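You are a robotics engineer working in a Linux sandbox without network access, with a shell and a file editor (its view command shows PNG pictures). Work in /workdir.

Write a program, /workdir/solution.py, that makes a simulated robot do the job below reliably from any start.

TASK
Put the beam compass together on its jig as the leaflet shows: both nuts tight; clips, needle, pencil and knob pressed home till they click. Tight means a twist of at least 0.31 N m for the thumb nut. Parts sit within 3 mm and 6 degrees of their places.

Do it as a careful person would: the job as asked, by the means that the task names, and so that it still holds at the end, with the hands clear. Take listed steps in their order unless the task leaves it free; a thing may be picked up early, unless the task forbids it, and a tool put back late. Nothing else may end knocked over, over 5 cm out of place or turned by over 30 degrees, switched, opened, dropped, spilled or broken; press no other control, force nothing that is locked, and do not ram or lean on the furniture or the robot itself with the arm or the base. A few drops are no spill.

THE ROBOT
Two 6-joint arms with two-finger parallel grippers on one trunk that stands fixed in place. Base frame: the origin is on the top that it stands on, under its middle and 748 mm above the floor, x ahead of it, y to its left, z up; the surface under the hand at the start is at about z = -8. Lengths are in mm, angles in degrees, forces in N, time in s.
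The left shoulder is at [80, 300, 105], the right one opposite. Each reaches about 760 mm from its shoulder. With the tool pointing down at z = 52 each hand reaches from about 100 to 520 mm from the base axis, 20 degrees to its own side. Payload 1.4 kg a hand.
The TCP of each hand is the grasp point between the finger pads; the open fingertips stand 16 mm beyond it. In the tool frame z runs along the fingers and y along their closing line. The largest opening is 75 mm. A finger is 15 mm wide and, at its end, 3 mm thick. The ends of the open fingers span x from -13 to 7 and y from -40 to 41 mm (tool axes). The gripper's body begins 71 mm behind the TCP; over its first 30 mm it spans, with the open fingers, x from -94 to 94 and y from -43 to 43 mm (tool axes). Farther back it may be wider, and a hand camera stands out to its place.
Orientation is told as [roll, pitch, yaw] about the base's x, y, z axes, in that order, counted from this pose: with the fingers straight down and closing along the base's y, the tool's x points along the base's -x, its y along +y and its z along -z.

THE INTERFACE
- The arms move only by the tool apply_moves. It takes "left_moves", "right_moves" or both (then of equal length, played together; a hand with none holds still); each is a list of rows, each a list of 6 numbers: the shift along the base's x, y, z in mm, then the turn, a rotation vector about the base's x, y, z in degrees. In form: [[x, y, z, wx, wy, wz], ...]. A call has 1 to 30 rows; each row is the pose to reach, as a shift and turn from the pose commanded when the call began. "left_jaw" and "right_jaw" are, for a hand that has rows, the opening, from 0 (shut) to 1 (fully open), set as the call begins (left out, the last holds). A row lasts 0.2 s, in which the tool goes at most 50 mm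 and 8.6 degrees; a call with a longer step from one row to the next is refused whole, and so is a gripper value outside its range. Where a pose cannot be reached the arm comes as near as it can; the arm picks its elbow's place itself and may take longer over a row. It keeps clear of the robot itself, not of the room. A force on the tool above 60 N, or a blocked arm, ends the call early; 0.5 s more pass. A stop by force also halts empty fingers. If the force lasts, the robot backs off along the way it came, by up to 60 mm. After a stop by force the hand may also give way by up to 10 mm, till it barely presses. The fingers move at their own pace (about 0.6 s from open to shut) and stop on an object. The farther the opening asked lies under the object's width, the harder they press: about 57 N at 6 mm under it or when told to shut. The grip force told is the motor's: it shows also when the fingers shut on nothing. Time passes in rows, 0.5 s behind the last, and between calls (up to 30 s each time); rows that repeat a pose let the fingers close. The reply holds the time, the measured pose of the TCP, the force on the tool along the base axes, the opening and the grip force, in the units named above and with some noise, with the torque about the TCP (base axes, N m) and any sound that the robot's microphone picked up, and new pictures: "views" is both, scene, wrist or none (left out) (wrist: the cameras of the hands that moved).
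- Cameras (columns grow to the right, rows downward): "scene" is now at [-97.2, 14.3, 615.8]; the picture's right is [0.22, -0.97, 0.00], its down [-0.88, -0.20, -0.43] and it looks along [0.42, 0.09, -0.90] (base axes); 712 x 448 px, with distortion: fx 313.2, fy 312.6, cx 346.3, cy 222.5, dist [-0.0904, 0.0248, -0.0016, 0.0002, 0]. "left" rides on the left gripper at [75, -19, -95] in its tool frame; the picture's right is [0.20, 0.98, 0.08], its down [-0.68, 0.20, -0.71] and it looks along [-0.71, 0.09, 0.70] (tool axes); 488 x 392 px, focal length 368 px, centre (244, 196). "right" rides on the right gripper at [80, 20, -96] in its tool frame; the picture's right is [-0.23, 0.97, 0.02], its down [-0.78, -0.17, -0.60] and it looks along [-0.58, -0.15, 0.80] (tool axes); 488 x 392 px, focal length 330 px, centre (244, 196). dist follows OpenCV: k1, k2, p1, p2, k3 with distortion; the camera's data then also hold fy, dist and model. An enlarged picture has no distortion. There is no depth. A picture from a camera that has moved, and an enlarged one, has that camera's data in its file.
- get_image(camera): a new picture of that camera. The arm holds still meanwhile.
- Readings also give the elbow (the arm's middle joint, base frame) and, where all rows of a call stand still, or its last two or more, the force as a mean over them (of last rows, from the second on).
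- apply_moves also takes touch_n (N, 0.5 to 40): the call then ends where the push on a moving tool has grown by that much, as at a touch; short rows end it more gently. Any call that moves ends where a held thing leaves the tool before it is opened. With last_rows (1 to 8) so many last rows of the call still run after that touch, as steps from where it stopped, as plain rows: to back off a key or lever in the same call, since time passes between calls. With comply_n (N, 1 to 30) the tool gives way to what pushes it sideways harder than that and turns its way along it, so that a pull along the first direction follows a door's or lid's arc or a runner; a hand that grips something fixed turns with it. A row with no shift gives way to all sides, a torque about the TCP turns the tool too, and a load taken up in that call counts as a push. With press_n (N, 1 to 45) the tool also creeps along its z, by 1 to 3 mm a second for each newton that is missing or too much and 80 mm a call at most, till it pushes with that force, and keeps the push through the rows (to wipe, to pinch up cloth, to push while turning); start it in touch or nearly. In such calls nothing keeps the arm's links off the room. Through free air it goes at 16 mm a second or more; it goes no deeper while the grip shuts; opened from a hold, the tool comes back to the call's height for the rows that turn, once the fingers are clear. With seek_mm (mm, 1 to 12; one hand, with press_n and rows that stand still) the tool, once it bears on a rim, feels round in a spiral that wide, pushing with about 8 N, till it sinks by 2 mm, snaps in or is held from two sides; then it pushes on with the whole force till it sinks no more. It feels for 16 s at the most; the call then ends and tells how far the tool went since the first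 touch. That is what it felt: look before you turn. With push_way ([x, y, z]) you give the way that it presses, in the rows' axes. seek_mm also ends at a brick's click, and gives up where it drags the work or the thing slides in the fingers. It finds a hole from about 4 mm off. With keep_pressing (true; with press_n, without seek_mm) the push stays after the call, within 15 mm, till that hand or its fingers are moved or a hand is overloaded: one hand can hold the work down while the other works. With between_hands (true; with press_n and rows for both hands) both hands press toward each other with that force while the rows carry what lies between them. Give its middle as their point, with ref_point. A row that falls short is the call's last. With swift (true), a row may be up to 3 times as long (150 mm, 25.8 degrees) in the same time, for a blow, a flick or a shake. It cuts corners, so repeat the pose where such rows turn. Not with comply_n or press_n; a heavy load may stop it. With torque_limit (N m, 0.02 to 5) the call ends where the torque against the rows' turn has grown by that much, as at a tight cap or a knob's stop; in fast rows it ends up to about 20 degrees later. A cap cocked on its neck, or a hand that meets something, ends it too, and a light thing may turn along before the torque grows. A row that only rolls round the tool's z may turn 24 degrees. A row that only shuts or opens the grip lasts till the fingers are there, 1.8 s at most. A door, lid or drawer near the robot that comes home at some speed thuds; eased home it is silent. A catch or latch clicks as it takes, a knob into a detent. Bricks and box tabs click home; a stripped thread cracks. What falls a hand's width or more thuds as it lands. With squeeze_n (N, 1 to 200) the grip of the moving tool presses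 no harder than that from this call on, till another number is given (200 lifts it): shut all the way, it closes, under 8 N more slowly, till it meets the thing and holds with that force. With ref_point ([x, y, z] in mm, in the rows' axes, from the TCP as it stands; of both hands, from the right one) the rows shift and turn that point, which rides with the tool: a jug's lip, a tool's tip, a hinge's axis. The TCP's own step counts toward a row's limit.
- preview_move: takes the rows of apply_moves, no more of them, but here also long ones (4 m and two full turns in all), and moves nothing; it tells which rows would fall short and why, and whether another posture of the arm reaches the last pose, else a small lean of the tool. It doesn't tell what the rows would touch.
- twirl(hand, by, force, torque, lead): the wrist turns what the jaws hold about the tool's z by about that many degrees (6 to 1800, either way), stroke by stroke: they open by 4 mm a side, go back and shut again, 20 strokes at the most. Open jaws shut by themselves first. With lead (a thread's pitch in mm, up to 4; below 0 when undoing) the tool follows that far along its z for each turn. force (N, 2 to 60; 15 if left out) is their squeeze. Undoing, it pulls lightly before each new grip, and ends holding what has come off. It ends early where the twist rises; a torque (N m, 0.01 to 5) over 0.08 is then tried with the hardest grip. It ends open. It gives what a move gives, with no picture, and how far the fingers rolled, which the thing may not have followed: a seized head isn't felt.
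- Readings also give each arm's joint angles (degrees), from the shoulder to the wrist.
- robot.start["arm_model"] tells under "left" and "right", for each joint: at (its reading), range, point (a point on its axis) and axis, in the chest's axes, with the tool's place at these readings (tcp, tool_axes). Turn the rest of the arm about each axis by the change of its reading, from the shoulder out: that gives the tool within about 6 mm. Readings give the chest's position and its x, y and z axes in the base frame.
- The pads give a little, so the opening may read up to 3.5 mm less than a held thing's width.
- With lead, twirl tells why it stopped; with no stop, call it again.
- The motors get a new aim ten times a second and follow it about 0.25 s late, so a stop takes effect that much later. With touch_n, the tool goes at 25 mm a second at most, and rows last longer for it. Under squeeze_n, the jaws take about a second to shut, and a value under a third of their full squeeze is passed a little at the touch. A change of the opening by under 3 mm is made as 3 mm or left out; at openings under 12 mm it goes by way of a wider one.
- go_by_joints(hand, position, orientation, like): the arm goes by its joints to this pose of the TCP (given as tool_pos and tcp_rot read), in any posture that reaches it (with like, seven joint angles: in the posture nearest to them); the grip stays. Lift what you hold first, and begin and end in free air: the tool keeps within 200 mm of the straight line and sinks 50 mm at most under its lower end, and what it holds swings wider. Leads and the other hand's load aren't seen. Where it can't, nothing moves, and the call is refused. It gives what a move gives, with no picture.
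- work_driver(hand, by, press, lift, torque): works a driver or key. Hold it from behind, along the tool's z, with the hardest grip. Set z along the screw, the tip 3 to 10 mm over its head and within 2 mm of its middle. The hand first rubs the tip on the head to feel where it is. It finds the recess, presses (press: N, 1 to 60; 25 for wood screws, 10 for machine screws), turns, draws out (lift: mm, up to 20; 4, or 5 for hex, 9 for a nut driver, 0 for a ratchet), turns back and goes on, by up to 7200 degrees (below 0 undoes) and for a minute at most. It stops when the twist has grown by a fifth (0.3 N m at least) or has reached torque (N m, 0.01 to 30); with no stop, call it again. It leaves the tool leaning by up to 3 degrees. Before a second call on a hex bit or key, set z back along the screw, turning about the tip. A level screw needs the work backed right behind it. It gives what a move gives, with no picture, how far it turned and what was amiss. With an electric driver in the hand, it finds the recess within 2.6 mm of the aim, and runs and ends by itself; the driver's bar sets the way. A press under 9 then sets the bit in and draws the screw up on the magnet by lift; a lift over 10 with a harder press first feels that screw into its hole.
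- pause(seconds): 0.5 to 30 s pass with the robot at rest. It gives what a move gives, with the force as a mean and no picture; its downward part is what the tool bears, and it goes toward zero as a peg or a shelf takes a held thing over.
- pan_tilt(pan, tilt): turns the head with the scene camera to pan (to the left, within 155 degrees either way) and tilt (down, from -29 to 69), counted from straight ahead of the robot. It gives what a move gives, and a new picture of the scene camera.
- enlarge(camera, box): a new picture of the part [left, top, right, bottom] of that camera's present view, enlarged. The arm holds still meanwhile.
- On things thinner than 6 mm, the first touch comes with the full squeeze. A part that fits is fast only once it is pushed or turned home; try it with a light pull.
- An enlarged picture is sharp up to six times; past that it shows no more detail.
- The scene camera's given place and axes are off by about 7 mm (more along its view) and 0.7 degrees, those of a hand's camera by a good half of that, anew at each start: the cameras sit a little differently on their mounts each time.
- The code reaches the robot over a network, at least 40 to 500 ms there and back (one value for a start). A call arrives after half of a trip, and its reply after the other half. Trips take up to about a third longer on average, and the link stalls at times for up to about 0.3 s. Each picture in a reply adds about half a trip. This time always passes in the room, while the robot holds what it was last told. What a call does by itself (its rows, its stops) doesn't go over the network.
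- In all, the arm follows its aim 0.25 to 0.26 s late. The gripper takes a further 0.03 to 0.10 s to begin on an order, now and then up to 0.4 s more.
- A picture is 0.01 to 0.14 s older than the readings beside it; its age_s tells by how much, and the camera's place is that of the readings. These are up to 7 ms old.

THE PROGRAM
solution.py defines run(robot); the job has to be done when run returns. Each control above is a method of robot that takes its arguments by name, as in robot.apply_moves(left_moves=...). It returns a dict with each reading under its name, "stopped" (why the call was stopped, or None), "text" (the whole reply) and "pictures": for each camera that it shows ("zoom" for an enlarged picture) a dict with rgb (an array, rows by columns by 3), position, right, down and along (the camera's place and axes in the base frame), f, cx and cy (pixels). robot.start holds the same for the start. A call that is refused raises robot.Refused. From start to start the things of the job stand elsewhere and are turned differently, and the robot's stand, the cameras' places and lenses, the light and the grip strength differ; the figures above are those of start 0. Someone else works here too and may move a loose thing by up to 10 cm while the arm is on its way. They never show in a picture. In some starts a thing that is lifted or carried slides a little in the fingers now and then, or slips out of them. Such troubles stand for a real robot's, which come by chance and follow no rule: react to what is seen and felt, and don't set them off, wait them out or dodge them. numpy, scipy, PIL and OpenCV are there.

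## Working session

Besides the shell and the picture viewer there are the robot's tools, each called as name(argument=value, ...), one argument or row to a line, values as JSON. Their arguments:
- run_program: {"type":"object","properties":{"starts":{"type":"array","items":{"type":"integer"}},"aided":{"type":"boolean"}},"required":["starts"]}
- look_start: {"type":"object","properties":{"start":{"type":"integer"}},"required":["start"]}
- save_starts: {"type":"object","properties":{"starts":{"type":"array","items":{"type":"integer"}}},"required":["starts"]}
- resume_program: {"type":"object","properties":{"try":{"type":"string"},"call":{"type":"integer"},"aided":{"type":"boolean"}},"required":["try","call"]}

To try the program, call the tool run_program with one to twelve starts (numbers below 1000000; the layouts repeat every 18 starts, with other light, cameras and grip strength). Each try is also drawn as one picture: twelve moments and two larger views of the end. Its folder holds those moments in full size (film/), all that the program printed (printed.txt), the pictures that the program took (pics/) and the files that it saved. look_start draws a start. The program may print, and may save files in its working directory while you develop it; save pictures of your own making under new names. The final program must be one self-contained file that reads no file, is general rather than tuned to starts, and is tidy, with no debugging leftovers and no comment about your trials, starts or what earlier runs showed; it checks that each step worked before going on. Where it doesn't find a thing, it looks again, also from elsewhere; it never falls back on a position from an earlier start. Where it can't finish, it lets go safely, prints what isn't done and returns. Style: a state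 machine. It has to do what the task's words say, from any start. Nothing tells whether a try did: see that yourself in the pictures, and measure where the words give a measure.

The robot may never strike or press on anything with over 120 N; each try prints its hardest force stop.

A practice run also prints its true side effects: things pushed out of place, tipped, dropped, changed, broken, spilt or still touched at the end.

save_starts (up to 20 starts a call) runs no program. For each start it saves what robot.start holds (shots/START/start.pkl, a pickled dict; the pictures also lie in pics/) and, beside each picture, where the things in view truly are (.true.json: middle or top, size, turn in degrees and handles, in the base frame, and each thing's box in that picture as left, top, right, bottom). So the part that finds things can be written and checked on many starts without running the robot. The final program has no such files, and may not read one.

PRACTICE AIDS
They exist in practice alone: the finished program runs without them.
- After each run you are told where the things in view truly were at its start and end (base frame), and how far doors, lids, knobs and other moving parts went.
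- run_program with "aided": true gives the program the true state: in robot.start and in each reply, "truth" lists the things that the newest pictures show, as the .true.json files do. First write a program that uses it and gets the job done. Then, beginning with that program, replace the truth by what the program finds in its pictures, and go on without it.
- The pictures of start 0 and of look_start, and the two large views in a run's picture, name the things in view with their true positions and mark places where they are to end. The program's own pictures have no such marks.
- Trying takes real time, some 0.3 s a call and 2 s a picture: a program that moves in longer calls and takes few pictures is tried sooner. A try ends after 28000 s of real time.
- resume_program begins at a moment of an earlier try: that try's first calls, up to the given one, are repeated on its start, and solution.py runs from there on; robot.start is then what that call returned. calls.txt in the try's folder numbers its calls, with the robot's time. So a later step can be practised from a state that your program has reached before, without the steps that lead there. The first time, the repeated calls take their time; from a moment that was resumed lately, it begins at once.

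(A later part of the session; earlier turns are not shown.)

```bash
cd /workdir && cat src/e_belief.py src/f_eyes.py
```

```text
# --------------------------------------------------------------------------- where everything is believed to be

LINK_MASSES = ((1, 1.47, (0, 0, 132)), (2, 0.98, (122, 0, 54)), (3, 0.47, (0, 0, -55)), (4, 0.4, (0, 0, 0)),
               (5, 0.7, (0, 0, -75)))
BACKLASH = np.array([0.14, 0.02, 0.02, 0.05, 0.07, 0.1])
JOINT_PLAY = np.array([0.08, 0.05, 0.06, 0.1, 0.12, 0.16])


@dataclass(eq=False)
class Thing:
    """A thing's pose counts from its carrier: a hand, another thing, or with none the base frame."""
    name: str
    kind: Kind
    carrier: object = None
    pose: np.ndarray = None


def spread(shift, turn):
    """Covariance of a pose from standard deviations in mm and degrees, each one number or three."""
    return np.diag(np.r_[np.broadcast_to(shift, 3), np.broadcast_to(turn, 3)] ** 2.0)


def twists(pose):
    """Maps a small shift and turn in the pose's own axes to the same motion about the base frame's origin."""
    axes, matrix = pose[:3, :3], np.zeros((6, 6))
    matrix[:3, :3] = matrix[3:, 3:] = axes
    matrix[:3, 3:] = np.radians(np.cross(pose[:3, 3], axes.T).T)
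    return matrix


def joint_loads(hand, joints):
    """The torque of the arm's weight about each joint, in N m."""
    frames, loads = link_frames(hand, joints), np.zeros(np.shape(joints))
    axes = joint_axes(frames)
    for link, mass, middle in LINK_MASSES:
        lever = (frames[..., link, :3, :] @ (*middle, 1))[..., None, :] - frames[..., :6, :3, 3]
        torques = 0.00981 * mass * (axes[..., 1] * lever[..., 0] - axes[..., 0] * lever[..., 1])
        loads[..., :link + 1] += torques[..., :link + 1]
    return loads


def turned_spread(axes, covariance):
    both = np.kron(np.eye(2), axes)
    return both @ covariance @ both.T


class Belief:
    """One Kalman filter over the kit's size, the errors of the arms and cameras, and the poses of all things."""

    def __init__(self, things):
        self.things, self.slots, self.joints, self.links, self.placed = things, {}, {}, {}, {}
        unknowns = [("scale", [0.045], 1), ("scene", [5, 5, 9, 0.6, 0.6, 0.6], 0)]
        for hand in HANDS:
            unknowns += [((hand, "foot"), [5, 5, 5, 0.8, 0.8, 0.1], 0), ((hand, "joints"), [1.5, 1.5, 2, 3, 2, 3], 0),
                         ((hand, "sag"), [0, 0.06, 0.08, 0.3, 0.4, 0], [0, 0.05, 0.1, 0.2, 0.7, 0]),
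                         ((hand, "play"), JOINT_PLAY, 0), ((hand, "camera"), [2.6, 2.6, 4.6, 0.35, 0.35, 0.35], 0)]
        for thing in things:
            unknowns += [(thing, np.ones(6), 0), ((thing, "size"), [0.001 + 0.08 / thing.kind.shape.radius], 0)]
        self.values = np.concatenate([np.broadcast_to(value, len(sigma)) for _, sigma, value in unknowns]) * 1.0
        self.covariance = np.diag(np.concatenate([sigma for _, sigma, _ in unknowns]) ** 2)
        for (name, sigma, _), end in zip(unknowns, np.cumsum([len(sigma) for _, sigma, _ in unknowns])):
            self.slots[name] = slice(end - len(sigma), end)

    @property
    def scale(self):
        return self.values[0]

    def size(self, thing):
        return self.scale if thing.kind.scaled else 1.0

    def located(self):
        return [thing for thing in self.things if thing.pose is not None]

    def loosen(self, name, covariance):
        self.covariance[self.slots[name], self.slots[name]] += covariance

    def read_joints(self, hand, joints):
        """Takes new joint readings. The farther the arm went, the more of its small errors are forgotten."""
        travel = np.abs(joints - self.joints.get(hand, joints))
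        self.joints[hand], self.placed = joints, {}
        self.links[hand] = np.clip(self.links.get(hand, joints), joints - BACKLASH, joints + BACKLASH)
        slot, kept = self.slots[hand, "play"], 0.95 * np.exp(-travel / 0.7 - travel.max() / 30)
        self.values[slot] *= kept
        self.covariance[slot] *= kept[:, None]
        self.covariance[:, slot] *= kept
        self.loosen((hand, "play"), np.diag((1 - kept ** 2) * JOINT_PLAY ** 2))
        self.loosen((hand, "joints"), np.diag(travel * 0.006 ** 2))
        self.loosen((hand, "foot"), spread(0.02, 0.001) * travel.max())

    def corrected(self, pose, slopes, name):
        """A pose with one of the filter's corrections applied, and its twist per unit of each unknown."""
        slot, slopes = self.slots[name], slopes + np.zeros((6, len(self.values)))
        pose = pose @ frame(self.values[slot][:3], self.values[slot][3:])
        slopes[:, slot] = twists(pose)
        return pose, slopes

    def joint_errors(self, hand, joints):
        offset, sag, play = (self.values[self.slots[hand, name]] for name in ("joints", "sag", "play"))
        return offset + sag * joint_loads(hand, joints) + play

    def footing(self, hand):
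        """The motion that takes an arm from where it is meant to stand to where it does, with slopes."""
        foot, slopes = self.corrected(frame(ARM_FOOT[hand]), 0, (hand, "foot"))
        return foot @ frame(-ARM_FOOT[hand]), slopes

    def frames(self, hand, joints):
        """The true frames of the links and the tool at these joint readings."""
        return self.footing(hand)[0] @ link_frames(hand, joints + self.joint_errors(hand, joints))

    def true_tool(self, hand, joints):
        frames, slopes = self.frames(hand, joints), self.footing(hand)[1]
        for name, factor in (("joints", 1), ("play", 1), ("sag", joint_loads(hand, joints))):
            slopes[:, self.slots[hand, name]] = joint_slopes(frames, 0) * factor
        return frames[6], slopes

    def place(self, what):
        """Pose and slopes of a hand's tool or of a thing."""
        if what not in self.placed:
            if what is None:
                self.placed[what] = np.eye(4), np.zeros((6, len(self.values)))
            elif what in HANDS:
                self.placed[what] = self.true_tool(what, self.links[what])
            else:
                pose, slopes = self.place(what.carrier)
                self.placed[what] = self.corrected(pose @ what.pose, slopes, what)
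        return self.placed[what]

    def pose(self, what):
        return self.place(what)[0]

    def camera(self, name, mount):
        """Pose and slopes of a camera; its mount is the pose that is read, on the tool or in the base frame."""
        if name == "scene":
            return self.corrected(mount, 0, name)
        pose, slopes = self.place(name)
        return self.corrected(pose @ mount, slopes, (name, "camera"))

    def joints_to_reach(self, hand, goals):
        """The joint readings at which the tool truly stands at the goals, and how far they are from their limits."""
        joints, stretch = joints_for(hand, inverse(self.footing(hand)[0]) @ goals)
        joints = joints - self.joint_errors(hand, joints - self.values[self.slots[hand, "joints"]])
        margins = np.minimum(joints - JOINT_RANGE[:, 0], JOINT_RANGE[:, 1] - joints).min(axis=-1)
        return joints, np.minimum(margins, stretch / 2)

    def put(self, thing, pose, covariance, carrier=None):
        """Starts afresh with a thing; pose and covariance are in the carrier's axes."""
        slot = self.slots[thing]
        thing.carrier, thing.pose, self.placed = carrier, pose, {}
        self.values[slot] = self.covariance[slot] = self.covariance[:, slot] = 0
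        self.loosen(thing, turned_spread(pose[:3, :3].T, covariance))

    def hand_over(self, thing, carrier):
        """Lets a thing ride with another carrier from now on."""
        (pose, slopes), (base, base_slopes) = self.place(thing), self.place(carrier)
        change = np.eye(len(self.values))
        change[self.slots[thing]] = np.linalg.solve(twists(pose), slopes - base_slopes)
        self.covariance = change @ self.covariance @ change.T
        self.values[self.slots[thing]] = 0
        thing.carrier, thing.pose, self.placed = carrier, inverse(base) @ pose, {}

    def relative(self, viewer, what):
        """A thing or tool as seen from a viewer's pose and slopes, in units of its nominal size, with slopes."""
        (eye, eye_slopes), (pose, slopes) = viewer, self.place(what)
        seen = inverse(eye) @ pose
        slopes = np.linalg.solve(twists(frame(pose[:3, 3], eye[:3, :3])), slopes - eye_slopes)
        if what not in HANDS:
            size = self.size(what) + self.values[self.slots[what, "size"]]
            seen[:3, 3] /= size
            slopes[:3, self.slots[what, "size"].start] -= seen[:3, 3]
            slopes[:3, self.slots["scale"].start] -= seen[:3, 3] * what.kind.scaled
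            slopes[:3] /= size
        return seen, slopes

    def doubt(self, slopes):
        return slopes @ self.covariance @ slopes.T

    def absorb(self, predict, sighting):
        """Takes in a sighting; predict gives the pose that it is about, with slopes, by the present values."""
        soften = np.linalg.inv(np.eye(6) + sighting.information @ spread(0.05, 0.03))
        information, pull, before = soften @ sighting.information, soften @ sighting.pull, self.values
        for _ in range(3):
            seen, slopes = predict()
            gain = self.covariance @ slopes.T @ np.linalg.inv(np.eye(6) + information @ self.doubt(slopes))
            news = step_between(seen, sighting.pose) + slopes @ (self.values - before)
            values = before + gain @ (information @ news + pull)
            change, self.values, self.placed = np.abs(values - self.values).max(), values, {}
            if change < 0.5:
                break
        self.covariance = self.covariance - gain @ information @ slopes @ self.covariance
        self.covariance = (self.covariance + self.covariance.T) / 2
        for thing in self.located():
            slot = self.slots[thing]
            thing.pose = thing.pose @ frame(self.values[slot][:3], self.values[slot][3:])
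            self.values[slot] = 0


# --------------------------------------------------------------------------- looking

CELL = 200
CELLS = [np.array([x, y, 0.0]) for x in (200, 400, 600) for y in range(-500, 701, CELL)]
BEYOND_DOUBT, SURE, FOUND, SEEN = 0.76, 0.66, 0.58, 0.5


def camera_pose(data):
    left, _, right = np.linalg.svd(np.c_[data["right"], data["down"], data["along"]])
    return frame(data["position"], left @ right)


def white_of(rgb):
    """The camera's colour cast, from the greyish pixels of a picture."""
    pixels, white = np.float32(rgb[::4, ::4]), np.ones(3, np.float32)
    for limit in (0.1, 0.05, 0.04):
        _, saturation, brightness = hue_saturation_brightness(pixels / white)
        grey = pixels[(saturation < limit) & (brightness > 65) & (brightness < 235)]
        if len(grey) > 200:
            white = np.median(grey / grey.mean(axis=1, keepdims=True), axis=0)
    return white


def cells_near(point):
    return sorted(CELLS, key=lambda cell: length((cell - point)[:2]))


def distinct(guesses, kind, angle, most):
    """The best of (score, pose) that lie apart or differ by more than an angle."""
    kept = []
    for score, pose in sorted(guesses, key=lambda each: -each[0]):
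        if all(length(carry(pose - other, kind.shape.middle)) > 20
               or length(step_between(nearest_twin(kind, pose, other, 1), other)[3:]) > angle for _, other in kept):
            kept.append((score, pose))
        if len(kept) == most:
            break
    return kept


class Eyes:
    """Takes pictures, finds things in them and tells the belief."""

    def __init__(self, link, belief):
        self.link, self.belief = link, belief
        self.lens = dict(link.reading["pictures"])
        self.white = {camera: white_of(data["rgb"]) for camera, data in self.lens.items()}
        self.mount = {hand: inverse(link.tool(hand)) @ camera_pose(self.lens[hand]) for hand in HANDS}
        self.mount["scene"] = camera_pose(self.lens["scene"])

    def turn_head(self, point):
        offset = point - self.mount["scene"][:3, 3]
        pan, tilt = np.degrees([math.atan2(offset[1], offset[0]), math.atan2(-offset[2], length(offset[:2]))])
        self.lens["scene"] = self.link.call("pan_tilt", pan=float(pan), tilt=float(min(tilt, 66)))["pictures"]["scene"]
        self.mount["scene"] = camera_pose(self.lens["scene"])

    def balance(self, camera):
        self.white[camera] = white_of(self.link.call("get_image", camera=camera)["pictures"][camera]["rgb"])

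    def pixels(self, camera, points):
        """Where points lie in a camera's plain picture, and its pixels per mm there."""
        lens = self.lens[camera]
        seen = carry(inverse(self.belief.camera(camera, self.mount[camera])[0]), np.atleast_2d(points))
        depth = np.maximum(seen[:, 2:], 30)
        flat = seen[:, :2] / depth
        (k1, k2), square = lens.get("dist", (0, 0))[:2], np.minimum(np.sum(flat ** 2, axis=1, keepdims=True), 2)
        return flat * (1 + k1 * square + k2 * square ** 2) * lens["f"] + (lens["cx"], lens["cy"]), lens["f"] / depth

    def snap(self, camera, points, border):
        """An enlarged picture of the points, with a border of so many mm."""
        size = np.array(self.lens[camera]["rgb"].shape[1::-1])
        pixels, per_mm = self.pixels(camera, points)
        if camera == "scene" and np.any(np.abs(pixels - size / 2) + border * per_mm > size / 2):
            self.turn_head(np.atleast_2d(points).mean(axis=0))
            pixels, per_mm = self.pixels(camera, points)
        low, high = np.clip([(pixels - border * per_mm).min(axis=0), (pixels + border * per_mm).max(axis=0)], 0, size)
        half = size / 2 * np.clip(((high - low) / size).max(), 1 / 6, 1)
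        middle = np.clip((low + high) / 2, half, size - half)
        reply = self.link.call("enlarge", camera=camera, box=[round(v) for v in np.r_[middle - half, middle + half]])
        return Picture(camera, reply["pictures"]["zoom"], self.white[camera], self.mount[camera])

    def viewer(self, picture):
        return self.belief.camera(picture.camera, picture.mount)

    def body(self, hand):
        """(shape, pose) of the pieces of an arm, the fingers first."""
        tool, frames = self.belief.pose(hand), self.belief.frames(hand, self.belief.links[hand])
        pieces = [(shape, tool @ frame(Y * side * self.link.opening(hand) / 2)) for side, shape in FINGERS.items()]
        pieces += [(shape, tool if link == 6 else frames[link]) for link, shape in ARM_BODY.items()]
        return pieces + [(CAMERA_BODY, tool @ self.mount[hand])]

    def screens(self, picture, thing, pose):
        """What may stand between the camera and a thing that has this pose before it."""
        eye, size = inverse(self.viewer(picture)[0]), self.belief.size(thing)
        bodies = [(other.kind.shape, self.belief.pose(other), self.belief.size(other), 0.5)
                  for other in self.belief.located() if other is not thing]
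        for hand in HANDS:
            own = hand == picture.camera
            bodies += [(shape, place, 1, (0.7 if own else 1.5) if k < 2 else 5)
                       for k, (shape, place) in enumerate(self.body(hand)[:2 if own else None])]
        target, screens = carry(pose, thing.kind.shape.middle) * size, []
        for shape, place, scale, grown in bodies:
            seen = eye @ place
            middle = carry(seen, shape.middle * scale)
            nearest = target * np.clip(middle @ target / (target @ target), 0, 1)
            if length(middle - nearest) < shape.radius * scale + thing.kind.shape.radius * size + 15:
                screens.append((shape, np.diag([1 / scale] * 3 + [1]) @ inverse(seen) @ np.diag([size] * 3 + [1]), grown))
        return screens

    def corners(self, thing):
        return carry(self.belief.pose(thing), thing.kind.shape.corners * self.belief.size(thing))

    def sight(self, picture, thing, slack=(0.1, 0.05)):
        expected, slopes = self.belief.relative(self.viewer(picture), thing)
        doubt = self.belief.doubt(slopes) + spread(*slack)
        return track(picture, thing.kind.shape, expected, doubt, self.screens(picture, thing, expected))

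    def observe(self, picture, thing):
        """Looks for a thing near where it is believed to be. True if seen, False if missing, None if out of sight."""
        sighting = self.sight(picture, thing)
        if sighting is None or sighting.share * thing.kind.shape.radius < 2.5:
            return None
        if sighting.score < SURE:
            slack = 3, min(6, 200 / thing.kind.shape.radius)
            shifted = self.sight(picture, thing, slack)
            if shifted and shifted.score > max(sighting.score, SEEN) + 0.08:
                self.belief.loosen(thing, spread(*slack))
                sighting = shifted
        if sighting.score < SEEN:
            return False if sighting.share > 0.3 else None
        self.belief.absorb(lambda: self.belief.relative(self.viewer(picture), thing), sighting)
        return True

    def look(self, camera, things, points=None, border=15):
        """Takes one picture of the points, or else of the things, and observes each thing."""
        points = np.vstack([self.corners(thing) for thing in things]) if points is None else points
        picture = self.snap(camera, points, border)
        return [self.observe(picture, thing) for thing in things]

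    def look_at_fingers(self, hand):
        """Learns how a hand's camera sits on it, from the fingers in its picture."""
        opening = self.link.opening(hand)
        shape = Shape(finger_solids(opening, 1) + finger_solids(opening, -1), spacing=1)
        tips = [(0, side * opening / 2, z) for side in (-1, 1) for z in (-20, FINGERTIP)]
        picture = self.snap(hand, carry(self.belief.pose(hand), tips), 14)
        expected, slopes = self.belief.relative(self.viewer(picture), hand)
        sighting = track(picture, shape, expected, self.belief.doubt(slopes) + spread(0.1, 0.05), [])
        if sighting is None or sighting.edges < SEEN:
            return False
        self.belief.absorb(lambda: self.belief.relative(self.viewer(picture), hand), sighting)
        return True


class Finder:
    """Searches pictures for things whose place is not known."""

    def __init__(self, eyes):
        self.eyes, self.belief, self.tiles = eyes, eyes.belief, {}

    def claimed(self, picture, thing):
        """The areas of a picture that show the thing's look-alikes."""
        eye, areas = inverse(self.eyes.viewer(picture)[0]), []
        for other in self.belief.located():
            if other is not thing and (other.kind in (thing.kind, LEAFLET, JIG) or other.carrier):
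                pose, size = eye @ self.belief.pose(other), self.belief.size(other)
                solids = [carry(pose, solid.corners * size) for solid in other.kind.shape.solids[other.kind is JIG:]]
                areas += [picture.project(corners) for corners in solids if corners[:, 2].min() > 30]
        return areas

    def guesses(self, picture, thing, spot, rests, reach, heading=None):
        """(score, pose in the base frame) of clearly different ways in which a thing may lie near a spot."""
        kind, eye, claimed = thing.kind, self.eyes.viewer(picture)[0], self.claimed(picture, thing)
        unsure = kind.scaled and self.belief.covariance[0, 0] > 0.02 ** 2
        doubt, found = turned_spread(eye[:3, :3].T, spread((1, 1, 0.01), 0.001)), []
        pixels = reach * picture.focal / max(carry(inverse(eye), spot)[2], 100)
        for size in (0.95, 1, 1.05) if unsure else (self.belief.size(thing),):
            poses = [kind.resting(turn, yaw, spot, size) for turn, span in rests
                     for yaw in np.arange(0, span, np.clip(400 / kind.shape.radius, 3, 15))]
            poses = [inverse(eye) @ pose for pose in poses if heading is None or abs(pose[:3, 0] @ heading) > 0.99]
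            poses = [frame(pose[:3, 3] / size, pose[:3, :3]) for pose in poses]
            found += [(score, eye @ frame(pose[:3, 3] * size, pose[:3, :3]))
                      for score, pose in search(picture, kind.crown or kind.shape, poses, doubt, pixels, (), claimed)]
        return distinct(found, kind, 25, 7)

    def suppose(self, thing, pose):
        extent = thing.kind.shape.high - thing.kind.shape.low
        turns = np.minimum(8, 600 / np.sqrt(extent @ extent - extent ** 2)) if thing.kind.grips else (0.05, 0.05, 3)
        turns = 4 if thing.kind is LEAFLET else turns
        self.belief.put(thing, pose, spread((8, 8, 6), 0) + turned_spread(pose[:3, :3], spread(0, turns)))

    def test(self, picture, thing, pose):
        """The score and the fitted pose of a guess."""
        self.suppose(thing, pose)
        sighting, thing.pose = self.eyes.sight(picture, thing), None
        if sighting is None or sighting.share < 0.25:
            return 0, pose
        fitted = frame(sighting.pose[:3, 3] * self.belief.size(thing), sighting.pose[:3, :3])
        score = sighting.score - 0.3 * max(0.5 - sighting.share, 0)
        return score, self.eyes.viewer(picture)[0] @ fitted if thing.kind.grips else pose

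    def examine(self, camera, thing, pose):
        """Takes a close look at a guess, trying all ways of lying there. Gives the best score, pose and picture."""
        kind, corners = thing.kind, carry(pose, thing.kind.shape.corners * self.belief.size(thing))
        picture = self.eyes.snap(camera, corners, 30)
        spot = np.r_[carry(pose, kind.shape.middle)[:2], corners[:, 2].min()]
        others = self.guesses(picture, thing, spot, kind.leanings(), 20, pose[:3, 0] if kind.shape.radius > 100 else None)
        tests = [self.test(picture, thing, start) for start in [pose] + [start for _, start in others]]
        order = np.argsort([-score - 0.04 * (k == 0) for k, (score, _) in enumerate(tests)])
        return *self.test(picture, thing, tests[order[0]][1]), picture

    def accept(self, thing, score, pose, picture):
        thing.pose = None
        if score > FOUND:
            self.suppose(thing, pose)
            self.eyes.observe(picture, thing)
        return score > FOUND

    def confirm(self, camera, thing):
        """Finds a thing anew near its believed place, or else forgets that place."""
        return self.accept(thing, *self.examine(camera, thing, self.belief.pose(thing)))

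    def tile(self, camera, cell, radius):
        key = camera, *cell[:2], radius
        if key not in self.tiles:
            self.tiles[key] = self.eyes.snap(camera, cell, radius)
        return self.tiles[key]

    def find(self, camera, thing, cells, floor, refuted=()):
        """Searches cells of the table, the first few first. floor is about the height of the thing's underside."""
        kind, best = thing.kind, (0, None, None)
        for some in filter(None, (cells[:4], cells[4:9], cells[9:])):
            found = []
            for cell, rest in itertools.product(some, kind.rests):
                picture = self.tile(camera, cell + Z * floor, 170 if kind.shape.radius < 100 else 280)
                found += self.guesses(picture, thing, cell + Z * floor, [rest], 0.7 * CELL)
            found = [each for each in found if all(length(each[1][:3, 3] - spot) > 30 for spot in refuted)]
            for _, pose in distinct(found, kind, 10 if kind.shape.radius > 100 else 180, 5):
                best = max(best, self.examine(camera, thing, pose), key=lambda each: each[0])
                if best[0] > BEYOND_DOUBT:
                    break
            if best[0] > SURE:
                break
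        return self.accept(thing, *best)
```

```bash
cd /workdir && cat src/g_arms.py src/h_planner.py
```

```text
# --------------------------------------------------------------------------- moving

JOINT_SIGNS = {"left": np.array([-1, 1, 1, 1, 1, 1]), "right": np.array([1, 1, 1, 1, -1, -1])}
JOINT_ZEROS = np.array([0, -0.12, 90, 90, 90, 0])
FRICTION_LAG = np.array([0.5, 1.1, 1.05, 0.85, 0.65, 0.65])
SLOWNESS = np.array([0, 0, 0, 0.6, 0.7, 0.7])
SHORT_PULSE_GAIN = np.array([0.3, 0.35, 0.5, 0.3, 0.25, 0.35])
LONG_PULSE_GAIN = np.array([0.8, 1, 1, 0.85, 0.72, 0.8])
STIFFNESS = np.array([1.35, 1.35, 1.35, 0.15, 0.15, 0.15])
PARKED = {"left": np.array([15.0, -15, -20, -12, 0, 0]), "right": np.array([-15.0, -15, -20, -12, 0, 0])}
MOST_ROWS = 30


class Trouble(Exception):
    """A step cannot go on as planned."""


class Stopped(Trouble):
    """The robot ended a move early."""


class Missing(Trouble):
    """A thing is not where it was believed to be."""


class Link:
    """The robot's controls and its latest readings."""

    def __init__(self, robot):
        self.robot, self.reading = robot, robot.start

    def call(self, name, **arguments):
        try:
            reply = getattr(self.robot, name)(**arguments)
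        except self.robot.Refused as refusal:
            raise Trouble(f"{name} was refused: {refusal}") from refusal
        if "left_tool_pos" in reply:
            self.reading = reply
        return reply

    def tool(self, hand):
        roll, pitch, yaw = self.reading[f"{hand}_tcp_rot"]
        axes = rotation(Z * yaw) @ rotation(Y * pitch) @ rotation(X * roll) @ FINGERS_DOWN
        return frame(self.reading[f"{hand}_tool_pos"], axes)

    def joints(self, hand):
        """The joint readings, made finer by the reading of the tool's place."""
        joints = (np.delete(self.reading[f"{hand}_joint angles"], 2) - JOINT_ZEROS) * JOINT_SIGNS[hand]
        frames = link_frames(hand, joints)
        slopes, miss = joint_slopes(frames, frames[6, :3, 3])[:3], (self.tool(hand) - frames[6])[:3, 3]
        return joints + slopes.T @ np.linalg.solve(slopes @ slopes.T + 9 * np.eye(3), miss)

    def opening(self, hand):
        return self.reading[f"{hand}_opening"]

    def force(self, hand):
        return np.array(self.reading[f"{hand}_wrist_force"])

    def moment(self, hand):
        return np.array(self.reading[f"{hand}_moment"])


@lru_cache
def finger_probes(opening):
    """Balls (x, y, z, radius) over both fingers, in the tool frame."""
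    sections = np.array([(*xs, *ys, z) for xs, ys, z in FINGER_SECTIONS])
    balls = []
    for z in (15.8, 13, 9, 4, -2, -9, -17, -26, -36, -47, -59):
        x0, x1, y0, y1 = (np.interp(z, sections[:, 4], column) for column in sections.T[:4])
        xs = np.linspace(x0, x1, 2 + int((x1 - x0) / (6 - z / 10)))
        balls += [(x, side * (opening / 2 + y), z, (16 - z) / 20) for x in xs for y in (y0, y1) for side in (-1, 1)]
    return np.array(balls)


class Room:
    """Tells how far an arm and its load keep from everything else."""

    GRIPPER = [(x, y, -88, 23) for x in (-79, -53, -27, -1) for y in (-28, 0, 28)] + [(-44, 0, -130, 42)]

    def __init__(self, belief, eyes, jig):
        self.belief, self.eyes, self.jig = belief, eyes, jig
        self.fixtures = [(MAST, frame(), 1)] + [(PEDESTAL, frame(foot), 1) for foot in ARM_FOOT.values()]

    def table(self):
        return self.belief.pose(self.jig) if self.jig.pose is not None else frame()

    def obstacles(self, hand, ignored=(), with_arm=True):
        things = [(thing.kind.shape, self.belief.pose(thing), self.belief.size(thing))
                  for thing in self.belief.located() if (hand is None or thing.carrier != hand) and thing not in ignored]
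        other_arm = [(shape, pose, 1) for other in HANDS if other != hand for shape, pose in self.eyes.body(other)]
        return things + self.fixtures + (other_arm if with_arm else [])

    def hand_probes(self, hand, opening):
        camera = carry(self.eyes.mount[hand], -14 * Z)
        bracket = [(*(camera * (share, share, 1)), radius) for share, radius in ((0.3, 20), (0.6, 22), (1, 30))]
        return np.vstack([finger_probes(round(opening)), self.GRIPPER, bracket])

    def load_probes(self, thing, pose):
        points = carry(pose, thinned(thing.kind.shape.points, 120) * self.belief.scale)
        return np.c_[points, np.zeros(len(points))]

    def distances(self, points, obstacles):
        """Distance of each point from the table and the obstacles; exact up to 70 mm."""
        nearest = carry(inverse(self.table()), points)[:, 2]
        low, high = points.min(axis=0), points.max(axis=0)
        for shape, pose, size in obstacles:
            middle = carry(pose, shape.middle * size)
            if length(middle - np.clip(middle, low, high)) < shape.radius * size + 70:
                local = np.float32(carry(inverse(pose), points) / size)
                near = np.flatnonzero(np.all((local > shape.low - 70) & (local < shape.high + 70), axis=1))
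                for solid in shape.solids:
                    nearest[near] = np.minimum(nearest[near], solid.distance(local[near]) * size)
        return nearest

    def gaps(self, hand, joints, probes, obstacles):
        """The narrowest gap at each row of joint angles."""
        frames = self.belief.frames(hand, np.atleast_2d(joints))
        groups = {6: probes, **ARM_PROBES}
        points = np.hstack([np.c_[balls[:, :3], np.ones(len(balls))] @ frames[:, link, :3].transpose(0, 2, 1)
                            for link, balls in groups.items()])
        radii = np.concatenate([balls[:, 3] for balls in groups.values()])
        return (self.distances(points.reshape(-1, 3), obstacles).reshape(len(frames), -1) - radii).min(axis=1)


class Arm:
    """Moves one arm to true poses, leading each joint by the lag that its friction causes."""

    def __init__(self, hand, link, belief, room):
        self.hand, self.link, self.belief, self.room = hand, link, belief, room
        self.told, self.ways = link.tool(hand), np.zeros(6)
        self.lags = {way: FRICTION_LAG.copy() for way in (-1, 1)}
        belief.read_joints(hand, link.joints(hand))

    @property
    def joints(self):
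        return self.belief.links[self.hand]

    @property
    def motors(self):
        return self.belief.joints[self.hand]

    @property
    def pose(self):
        return self.belief.pose(self.hand)

    @property
    def opening(self):
        return self.link.opening(self.hand)

    def held(self):
        return [thing for thing in self.belief.located() if thing.carrier == self.hand]

    def call(self, name, **arguments):
        reply = self.link.call(name, **arguments)
        self.belief.read_joints(self.hand, self.link.joints(self.hand))
        return reply

    def relax(self):
        """Tells the arm to stay where it is, which ends every push and makes its commanded pose known."""
        reading, told = self.link.reading, self.link.tool(self.hand)
        self.call("go_by_joints", hand=self.hand, position=reading[f"{self.hand}_tool_pos"],
                  orientation=reading[f"{self.hand}_tcp_rot"], like=reading[f"{self.hand}_joint angles"])
        self.told = told

    def rows(self, poses):
        """Poses as rows that count from the commanded pose, their turns running on beyond half a circle."""
        rows = [np.zeros(6)]
        for pose in poses:
            row = step_between(self.told, pose)
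            beyond = row - np.r_[0, 0, 0, 360 * unit(row[3:])]
            rows.append(min(row, beyond, key=lambda each: length(each - rows[-1])))
        return {f"{self.hand}_moves": np.array(rows[1:]).tolist()}

    def play(self, commands, opening=None, **options):
        """Commands these joint angles, one row each."""
        if opening is not None:
            options[f"{self.hand}_jaw"] = float(np.clip(opening / WIDEST_OPENING, 0, 1))
        poses = tool_pose(self.hand, np.clip(commands, *JOINT_RANGE.T))
        for part in np.array_split(poses, math.ceil(len(poses) / MOST_ROWS)):
            steps = [step_between(*pair) for pair in zip([self.told, *part], part)]
            swift = any(length(step[:3]) > 48 or length(step[3:]) > 8.2 for step in steps)
            reply = self.call("apply_moves", **self.rows(part), swift=swift, **options)
            self.told = part[-1]
            if reply["stopped"] or "short" in reply["text"]:
                self.relax()
                raise Stopped(f"the {self.hand} arm did not get there: {reply['stopped'] or 'out of reach'}")
        return reply

    def reaches(self, goal):
        """Whether the robot itself finds these joint angles clear of its body."""
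        poses = tool_pose(self.hand, np.vstack([np.linspace(self.motors, self.raised(goal, 80), 7), goal]))
        return not re.search(r"short: row [\d, ]*8", self.link.call("preview_move", **self.rows(poses))["text"])

    def lead(self):
        return self.ways * np.where(self.ways > 0, self.lags[1], self.lags[-1])

    def resting(self, steps=0):
        """A command that leaves the motors at rest so far from where they are, at the end of their slack."""
        return self.motors + steps + 0.3 * self.lead()

    def set_jaw(self, opening, **options):
        self.play([self.resting()] * 3, opening, **options)

    def follow(self, waypoints, pace, opening=None, free=True, **options):
        """Goes through these joint angles at a pace in mm per row."""
        corners = np.vstack([self.joints, waypoints])
        fine = np.vstack([np.linspace(a, b, 9)[1:] for a, b in zip(corners, corners[1:])])
        fine = np.vstack([corners[:1], fine])
        poses = tool_pose(self.hand, fine)
        shifts, turns = np.linalg.norm([step_between(*pair).reshape(2, 3) for pair in zip(poses, poses[1:])], axis=2).T
        spans = np.maximum(shifts, 4.8 * np.maximum(turns, np.abs(np.diff(fine, axis=0)).max(axis=1)))
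        way = np.r_[0, np.cumsum(spans + 1e-6)]
        shares = np.linspace(0, 1, math.ceil(1.2 * way[-1] / pace) + 1)[1:]
        shares -= 0.2 * np.sin(2 * np.pi * shares) / (2 * np.pi)
        path = np.array([np.interp(shares * way[-1], way, column) for column in fine.T]).T
        commands, reached, idle, dwell = [], self.joints, np.full(6, np.inf), 4 if pace > 12 else 2
        for joints in [*path, *[path[-1]] * (dwell + 1)]:
            step = np.where(np.abs(joints - reached) > np.where(idle, 0.15, 0.03), joints - reached, 0)
            self.ways, reached, idle = np.where(step, np.sign(step), self.ways), reached + step, np.where(step, 0, idle + 1)
            motors = np.where(idle < np.inf, reached + self.ways * BACKLASH, self.motors)
            commands.append(motors + np.where(idle > dwell, 0.3, 1) * self.lead() + np.clip(SLOWNESS * step, -1, 1))
        self.play(commands, opening, **options)
        if free:
            self.learn(0.6 * (idle <= dwell + 2) * (reached - self.joints) * self.ways)

    def slide(self, goal, pace=5, **options):
        """Moves the tool along a straight line."""
        count = 1 + int(length(step_between(self.pose, goal)) / 12)
        poses = np.array([blend(self.pose, goal, k / count) for k in range(1, count + 1)])
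        joints = np.clip(self.belief.joints_to_reach(self.hand, poses)[0], *(JOINT_RANGE + (1, -1)).T)
        self.follow(joints, pace, **options)

    def raised(self, joints, height):
        """Joint angles with the wrist higher and nearer to the shoulder, the tool turned as little as may be."""
        pose = tool_pose(self.hand, joints)
        outward = (link_frames(self.hand, joints)[3, :3, 3] - ARM_FOOT[self.hand]) * (1, 1, 0)
        inward = np.clip((length(outward) - 280) / 200, 0, 1) * max(height - 50, 0)
        return np.clip(joints_for(self.hand, moved(pose, Z * height - unit(outward) * inward))[0],
                       *(JOINT_RANGE + (3, -3)).T)

    def travel(self, goal, opening=None):
        """Goes to joint angles through free air, rising as far as is needed."""
        probes = [self.room.hand_probes(self.hand, max(self.opening, opening or 0))]
        probes = np.vstack(probes + [self.room.load_probes(thing, thing.pose) for thing in self.held()])
        obstacles = self.room.obstacles(self.hand)
        ends, routes = self.room.gaps(self.hand, [self.joints, goal], probes, obstacles), []
        for height in (0, 40, 80, 130, 190, 260):
            corners = [self.joints, *(self.raised(end, height) for end in (self.joints, goal) if height), goal]
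            path = np.vstack([np.linspace(a, b, 3 + int(np.abs(b - a).max() / 3)) for a, b in zip(corners, corners[1:])])
            places = tool_pose(self.hand, path)[:, :3, 3]
            wanted = [gap - 1 + 0.3 * np.linalg.norm((places - end) * (1, 1, 0.1), axis=1)
                      for gap, end in zip(ends, places[[0, -1]])]
            gaps = self.room.gaps(self.hand, path, probes, obstacles)
            routes.append((max((np.minimum(np.minimum(*wanted), 25) - gaps).max(), 0), height, gaps.min(), corners[1:]))
            if routes[-1][0] == 0:
                break
        _, _, narrowest, corners = min(routes)
        if narrowest < min(ends.min() - 2, 4):
            raise Trouble(f"the {self.hand} arm has no free way")
        self.follow(corners, 33, opening)

    def nudge(self, steps):
        """Turns the joints by small steps, with pulses just beyond their friction."""
        before, moving, short = self.motors, steps != 0, np.abs(steps) < 0.3
        self.ways = np.where(moving, np.sign(steps), self.ways)
        gain, rest = np.where(short, SHORT_PULSE_GAIN, LONG_PULSE_GAIN), self.resting(steps)
        extra = np.minimum(np.abs(steps) * (1 / gain - 1), np.where(short, 1.2, 0.2))
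        pulse = np.where(moving, before + steps + self.lead() + self.ways * extra, rest)
        self.play([pulse] + [np.where(short, rest, pulse)] * (0 if short.all() else 3) + [rest])
        self.learn(moving * (before + steps - self.motors) * self.ways * np.where(short, 1.2, 0.7))

    def learn(self, shortfall):
        for way, lags in self.lags.items():
            lags += (self.ways == way) * np.clip(shortfall, -0.5, 0.5)
            np.clip(lags, 0.1, 2 * FRICTION_LAG + 0.3, out=lags)

    def correct(self, miss, point, tolerance):
        """Takes away a small shift and turn of a point on the tool, sparing the joints that cannot step so finely."""
        slopes = joint_slopes(self.belief.frames(self.hand, self.joints), point)
        slopes, miss, choices = np.linalg.solve(tolerance, slopes), np.linalg.solve(tolerance, miss), []
        scatter = np.sum(slopes ** 2, axis=0) * np.array([0.12, 0.12, 0.14, 0.05, 0.05, 0.08]) ** 2
        for used in list(itertools.product((0, 1), repeat=6))[1:]:
            steps = np.linalg.solve((slopes * used).T @ (slopes * used) + 0.02 * np.eye(6), (slopes * used).T @ miss)
            choices.append((np.sum((slopes @ steps - miss) ** 2) + scatter @ used, steps))
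        steps = min(choices, key=lambda each: each[0])[1]
        if np.abs(steps).max() > 2.5:
            self.follow([self.joints + steps], 4)
        else:
            self.nudge(0.85 * steps)

    def lowering(self, point):
        """How a point on the tool moves, for each mm that it sinks, when the shoulder alone lowers it."""
        slopes = joint_slopes(self.belief.frames(self.hand, self.joints), point)[:, 1]
        return slopes / -slopes[2]

    def dip(self, point, depth, pace=2):
        """Lowers or lifts a point with the shoulder alone, so that the other joints keep their aim."""
        self.follow([self.joints + np.eye(6)[1] * length(self.lowering(point)[3:]) * depth], pace, free=depth < 0)

    def windup(self, joints):
        """How far beyond its place each joint is told to go, per newton with which the fingertips push each way."""
        frames = self.belief.frames(self.hand, joints)
        return np.degrees(joint_slopes(frames, carry(frames[6], 10 * Z))[:3]) / 1000 / STIFFNESS

    def push(self, joints, force):
        """Winds the joints up, or back, until the tool pushes with this force. Tells whether a click was heard."""
        start, goal = joints_for(self.hand, self.told)[0], joints + force @ self.windup(joints)
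        ramp = np.linspace(start, goal, 2 + int(np.abs(goal - start).max() / 2.5))
        return bool(re.search("heard.*(snap|click)", self.play([*ramp[1:], goal, goal])["text"]))


# --------------------------------------------------------------------------- choosing a grasp

PITCHES = np.arange(-180, 180, 7.5)
STOPOVER_SPOTS = np.array([(0, -44, 21.8), (-120, -44, 21.8), (120, -44, 21.8)])
STOPOVER_COST = 6


@dataclass
class Move:
    """A hand takes a thing, with its tool at a pose that counts from the thing, and brings it to the target."""
    hand: str
    tool: np.ndarray
    width: float
    opening: float
    standoff: float
    target: np.ndarray
    final: bool
    cost: float


@lru_cache
def grips_of(kind, scale):
    """Tool poses in the thing's frame, with the width between the fingers and the way back that clears the thing."""
    tools, widths, standoffs = [], [], []
    for (point, axis, width, reach), side, pitch in itertools.product(kind.grips, (-1, 1), PITCHES):
        along = rotation(axis * pitch) @ (-Z if abs(axis[2]) < 0.5 else Y)
        position = np.array(point) * scale + along * (reach * scale - FINGERTIP)
        tool = frame(position, np.c_[np.cross(side * axis, along), side * axis, along])
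        inside = carry(inverse(tool), thinned(kind.shape.points, 200) * scale)
        standoff = FINGERTIP - inside[np.abs(inside[:, 0]) < 25, 2].min()
        if standoff < 55:
            tools, widths, standoffs = tools + [tool], widths + [width * scale], standoffs + [standoff + 6]
    return np.array(tools), np.array(widths), np.array(standoffs)


def cheapest_route(costs):
    """The cost of up to three moves from place 0 to place 1, and (hand, place, twin, grip) of both ends of each."""
    best, levels = costs.min(axis=2), []
    lying = np.where(np.arange(costs.shape[1]) == 1, 0, np.inf)
    for _ in range(3):
        holding = (best + lying[:, None]).min(axis=1)
        levels.insert(0, (holding, lying))
        lying = (best + holding[:, None]).min(axis=(0, 2)) + STOPOVER_COST
        total, lying[:2] = lying[0] - STOPOVER_COST, (np.inf, 0)
    place, route = 0, []
    for holding, lying in levels:
        if place != 1:
            hand, grip = np.unravel_index((best[:, place] + holding).argmin(), holding.shape)
            ends = place, (best[hand, :, grip] + lying).argmin()
            route += [(hand, end, costs[hand, end, :, grip].argmin(), grip) for end in ends]
            place = ends[1]
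    return total, route


class Planner:
    """Finds grasps that bring a thing to its goal, if need be by way of stopovers on the jig's base."""

    def __init__(self, belief, room, reachable):
        self.belief, self.room, self.reachable = belief, room, reachable
        self.shunned = []

    def stopovers(self, thing):
        kind, scale, poses = thing.kind, self.belief.scale, []
        obstacles = self.room.obstacles(None, [thing], with_arm=False)
        for spot, turn in itertools.product(STOPOVER_SPOTS * scale, kind.stands):
            for yaw in range(0, dict(kind.rests)[turn], 30):
                pose = kind.resting(turn, yaw, spot, scale)
                points = carry(pose, thinned(kind.shape.points, 100) * scale)
                underside = points[points[:, 2] < spot[2] + 1] / scale - 3 * Z
                if (JIG.shape.clearance(underside).max() < 0
                        and self.room.distances(carry(self.room.table(), points + 9 * Z), obstacles).min() > 8):
                    poses.append(self.room.table() @ pose)
        return poses

    def strain(self, hand, tools, standoffs, lifts, least_margins):
        """A cost of each tool pose, endless unless the arm also reaches it lifted and drawn back."""
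        poses = np.array([tools] * 3)
        poses[1, :, 2, 3] += lifts
        poses[2, :, :3, 3] -= tools[:, :3, 2] * standoffs[:, None]
        joints, margins = self.belief.joints_to_reach(hand, poses)
        margin, lean = margins.min(axis=0), np.degrees(np.arccos(np.clip(-tools[:, 2, 2], -1, 1)))
        cost = np.minimum(lean / 25, 2) * lean / 25 + (np.maximum(14 - margin, 0) / 7) ** 2
        cost += (joints[0, :, 5] / 100) ** 2 + (joints[0, :, 4] / 45) ** 4
        cost += 8 * np.maximum(tools[:, 2] @ self.room.eyes.mount[hand][:, 2] + 0.35, 0)
        for failed_hand, failed in self.shunned:
            cost += (failed_hand == hand) * 8 * np.exp(-np.sum((joints[0] - failed) ** 2, axis=1) / 25 ** 2)
        return np.where(margin > least_margins, cost, np.inf)

    def crowding(self, hand, joints, width, obstacles, spares):
        """A cost of the nearness of other things, the narrowest gap, and the widest opening that is worth having."""
        choices = []
        for spare in spares:
            gap = self.room.gaps(hand, joints, self.room.hand_probes(hand, width + spare), obstacles)[0]
            choices.append(((max(5 - gap, 0) / 2.5) ** 2 + (spares[0] - spare) / 10, gap, width + spare))
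            if gap > 5:
                break
        return min(choices)

    def grips(self, thing):
        """The ways to grip a thing. For one that is held, the last of them is the present grip."""
        tools, widths, standoffs = grips_of(thing.kind, round(self.belief.scale, 2))
        if thing.carrier not in HANDS:
            return tools, widths, standoffs
        present = inverse(thing.pose)
        like = np.abs(twins_of(thing.kind, 1)[:, None] @ tools - present)[..., :3].sum(axis=(2, 3)).min(axis=0).argmin()
        return np.vstack([tools, [present]]), np.r_[widths, widths[like]], np.r_[standoffs, standoffs[like]]

    def search(self, thing, places, lift, straight, leeway):
        """The first move of the cheapest route from the first of the places to the second, or None."""
        (tools, widths, standoffs), twins = self.grips(thing), twins_of(thing.kind, self.belief.scale)
        poses = (np.array(places)[:, None] @ twins)[:, :, None] @ tools
        present = (np.arange(len(tools)) == len(tools) - 1) & (thing.carrier in HANDS)
        worth_trying = -poses[..., 2, 2] > np.where(poses[..., 2, 3] < 50, 0.45, -0.15)
        worth_trying[1] &= -poses[1, ..., 2, 2] > (np.where(present, 0.99, 0.999) if straight else -1)
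        costs = np.full((2, *worth_trying.shape), np.inf)
        grip = np.nonzero(worth_trying)[2]
        for cost, hand in zip(costs, HANDS):
            cost[worth_trying] = self.strain(hand, poses[worth_trying], standoffs[grip], lift, 3 - 3 * present[grip])
            if straight:
                cost[1] += 10 * np.isinf(cost[1].min(axis=1)).mean()
            if thing.carrier in HANDS:
                cost[0] = np.inf
                cost[0, 0, -1] = 0 if hand == thing.carrier else np.inf
        obstacles = self.room.obstacles(None, [thing], with_arm=False)
        openings = {(side, 0, 0, len(tools) - 1): 0 for side in (0, 1) if thing.carrier in HANDS}
        for _ in range(1500):
            total, route = cheapest_route(costs)
            if total == np.inf:
                break
            joints = {end: self.belief.joints_to_reach(HANDS[end[0]], poses[end[1:]])[0] for end in route}
            unchecked = [end for end in joints if end not in openings]
            for end in unchecked:
                spares = (9,) if end[1] == 1 else (20, 13, 8)
                cost, gap, openings[end] = self.crowding(HANDS[end[0]], joints[end], widths[end[3]], obstacles, spares)
                least_gap = -3 if present[end[3]] else 0.5 - leeway * (end[1] == 0)
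                costs[end] += min(cost, 6) if gap > least_gap else np.inf
            if unchecked:
                continue
            (side, _, twin, grip), (_, place, other_twin, _) = route[:2]
            refused = [end for end in route[thing.carrier in HANDS:2] if not self.reachable(HANDS[side], joints[end])]
            if not refused:
                return Move(HANDS[side], twins[twin] @ tools[grip], widths[grip], openings[route[0]], standoffs[grip],
                            places[place] @ twins[other_twin] @ inverse(twins[twin]), place == 1, total)
            costs[refused[0]] = np.inf
        return None

    def pushing_grip(self, thing, hand, neighbours):
        """The grip on a seated thing with which a hand pushes down best, keeping well off the neighbours."""
        (tools, widths, standoffs), twins = self.grips(thing), twins_of(thing.kind, self.belief.scale)
        tools = (twins[:, None] @ tools).reshape(-1, 4, 4)
        widths, standoffs, pose = np.tile(widths, len(twins)), np.tile(standoffs, len(twins)), self.belief.pose(thing)
        costs, best = self.strain(hand, pose @ tools, standoffs, 0, 2), None
        obstacles = self.room.obstacles(None, [thing], with_arm=False)
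        for k in np.argsort(costs):
            if costs[k] >= (best.cost if best else np.inf):
                break
            joints = self.belief.joints_to_reach(hand, pose @ tools[k])[0]
            crowded, gap, opening = self.crowding(hand, joints, widths[k], obstacles, (20, 13))
            room = self.room.gaps(hand, joints, self.room.hand_probes(hand, opening), neighbours)[0]
            cost = costs[k] + crowded + (max(30 - room, 0) / 8) ** 2
            if gap > 0.5 and cost < (best.cost if best else 40):
                best = Move(hand, tools[k], widths[k], opening, standoffs[k], pose, True, cost)
        if best is None:
            raise Trouble(f"the {hand} hand finds no grip on the {thing.name}")
        return best

    def first_move(self, thing, goal, lift, straight, leeway):
        """How to begin bringing a thing to its goal, or None.

        A straight grip points down at the goal. The leeway allows for doubt about where the thing lies."""
        ends = [self.belief.pose(thing), goal]
        move = self.search(thing, ends, lift, straight, leeway)
        if move is None or move.cost > STOPOVER_COST + 3:
            move = self.search(thing, ends + self.stopovers(thing), lift, straight, leeway) or move
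        return move
```

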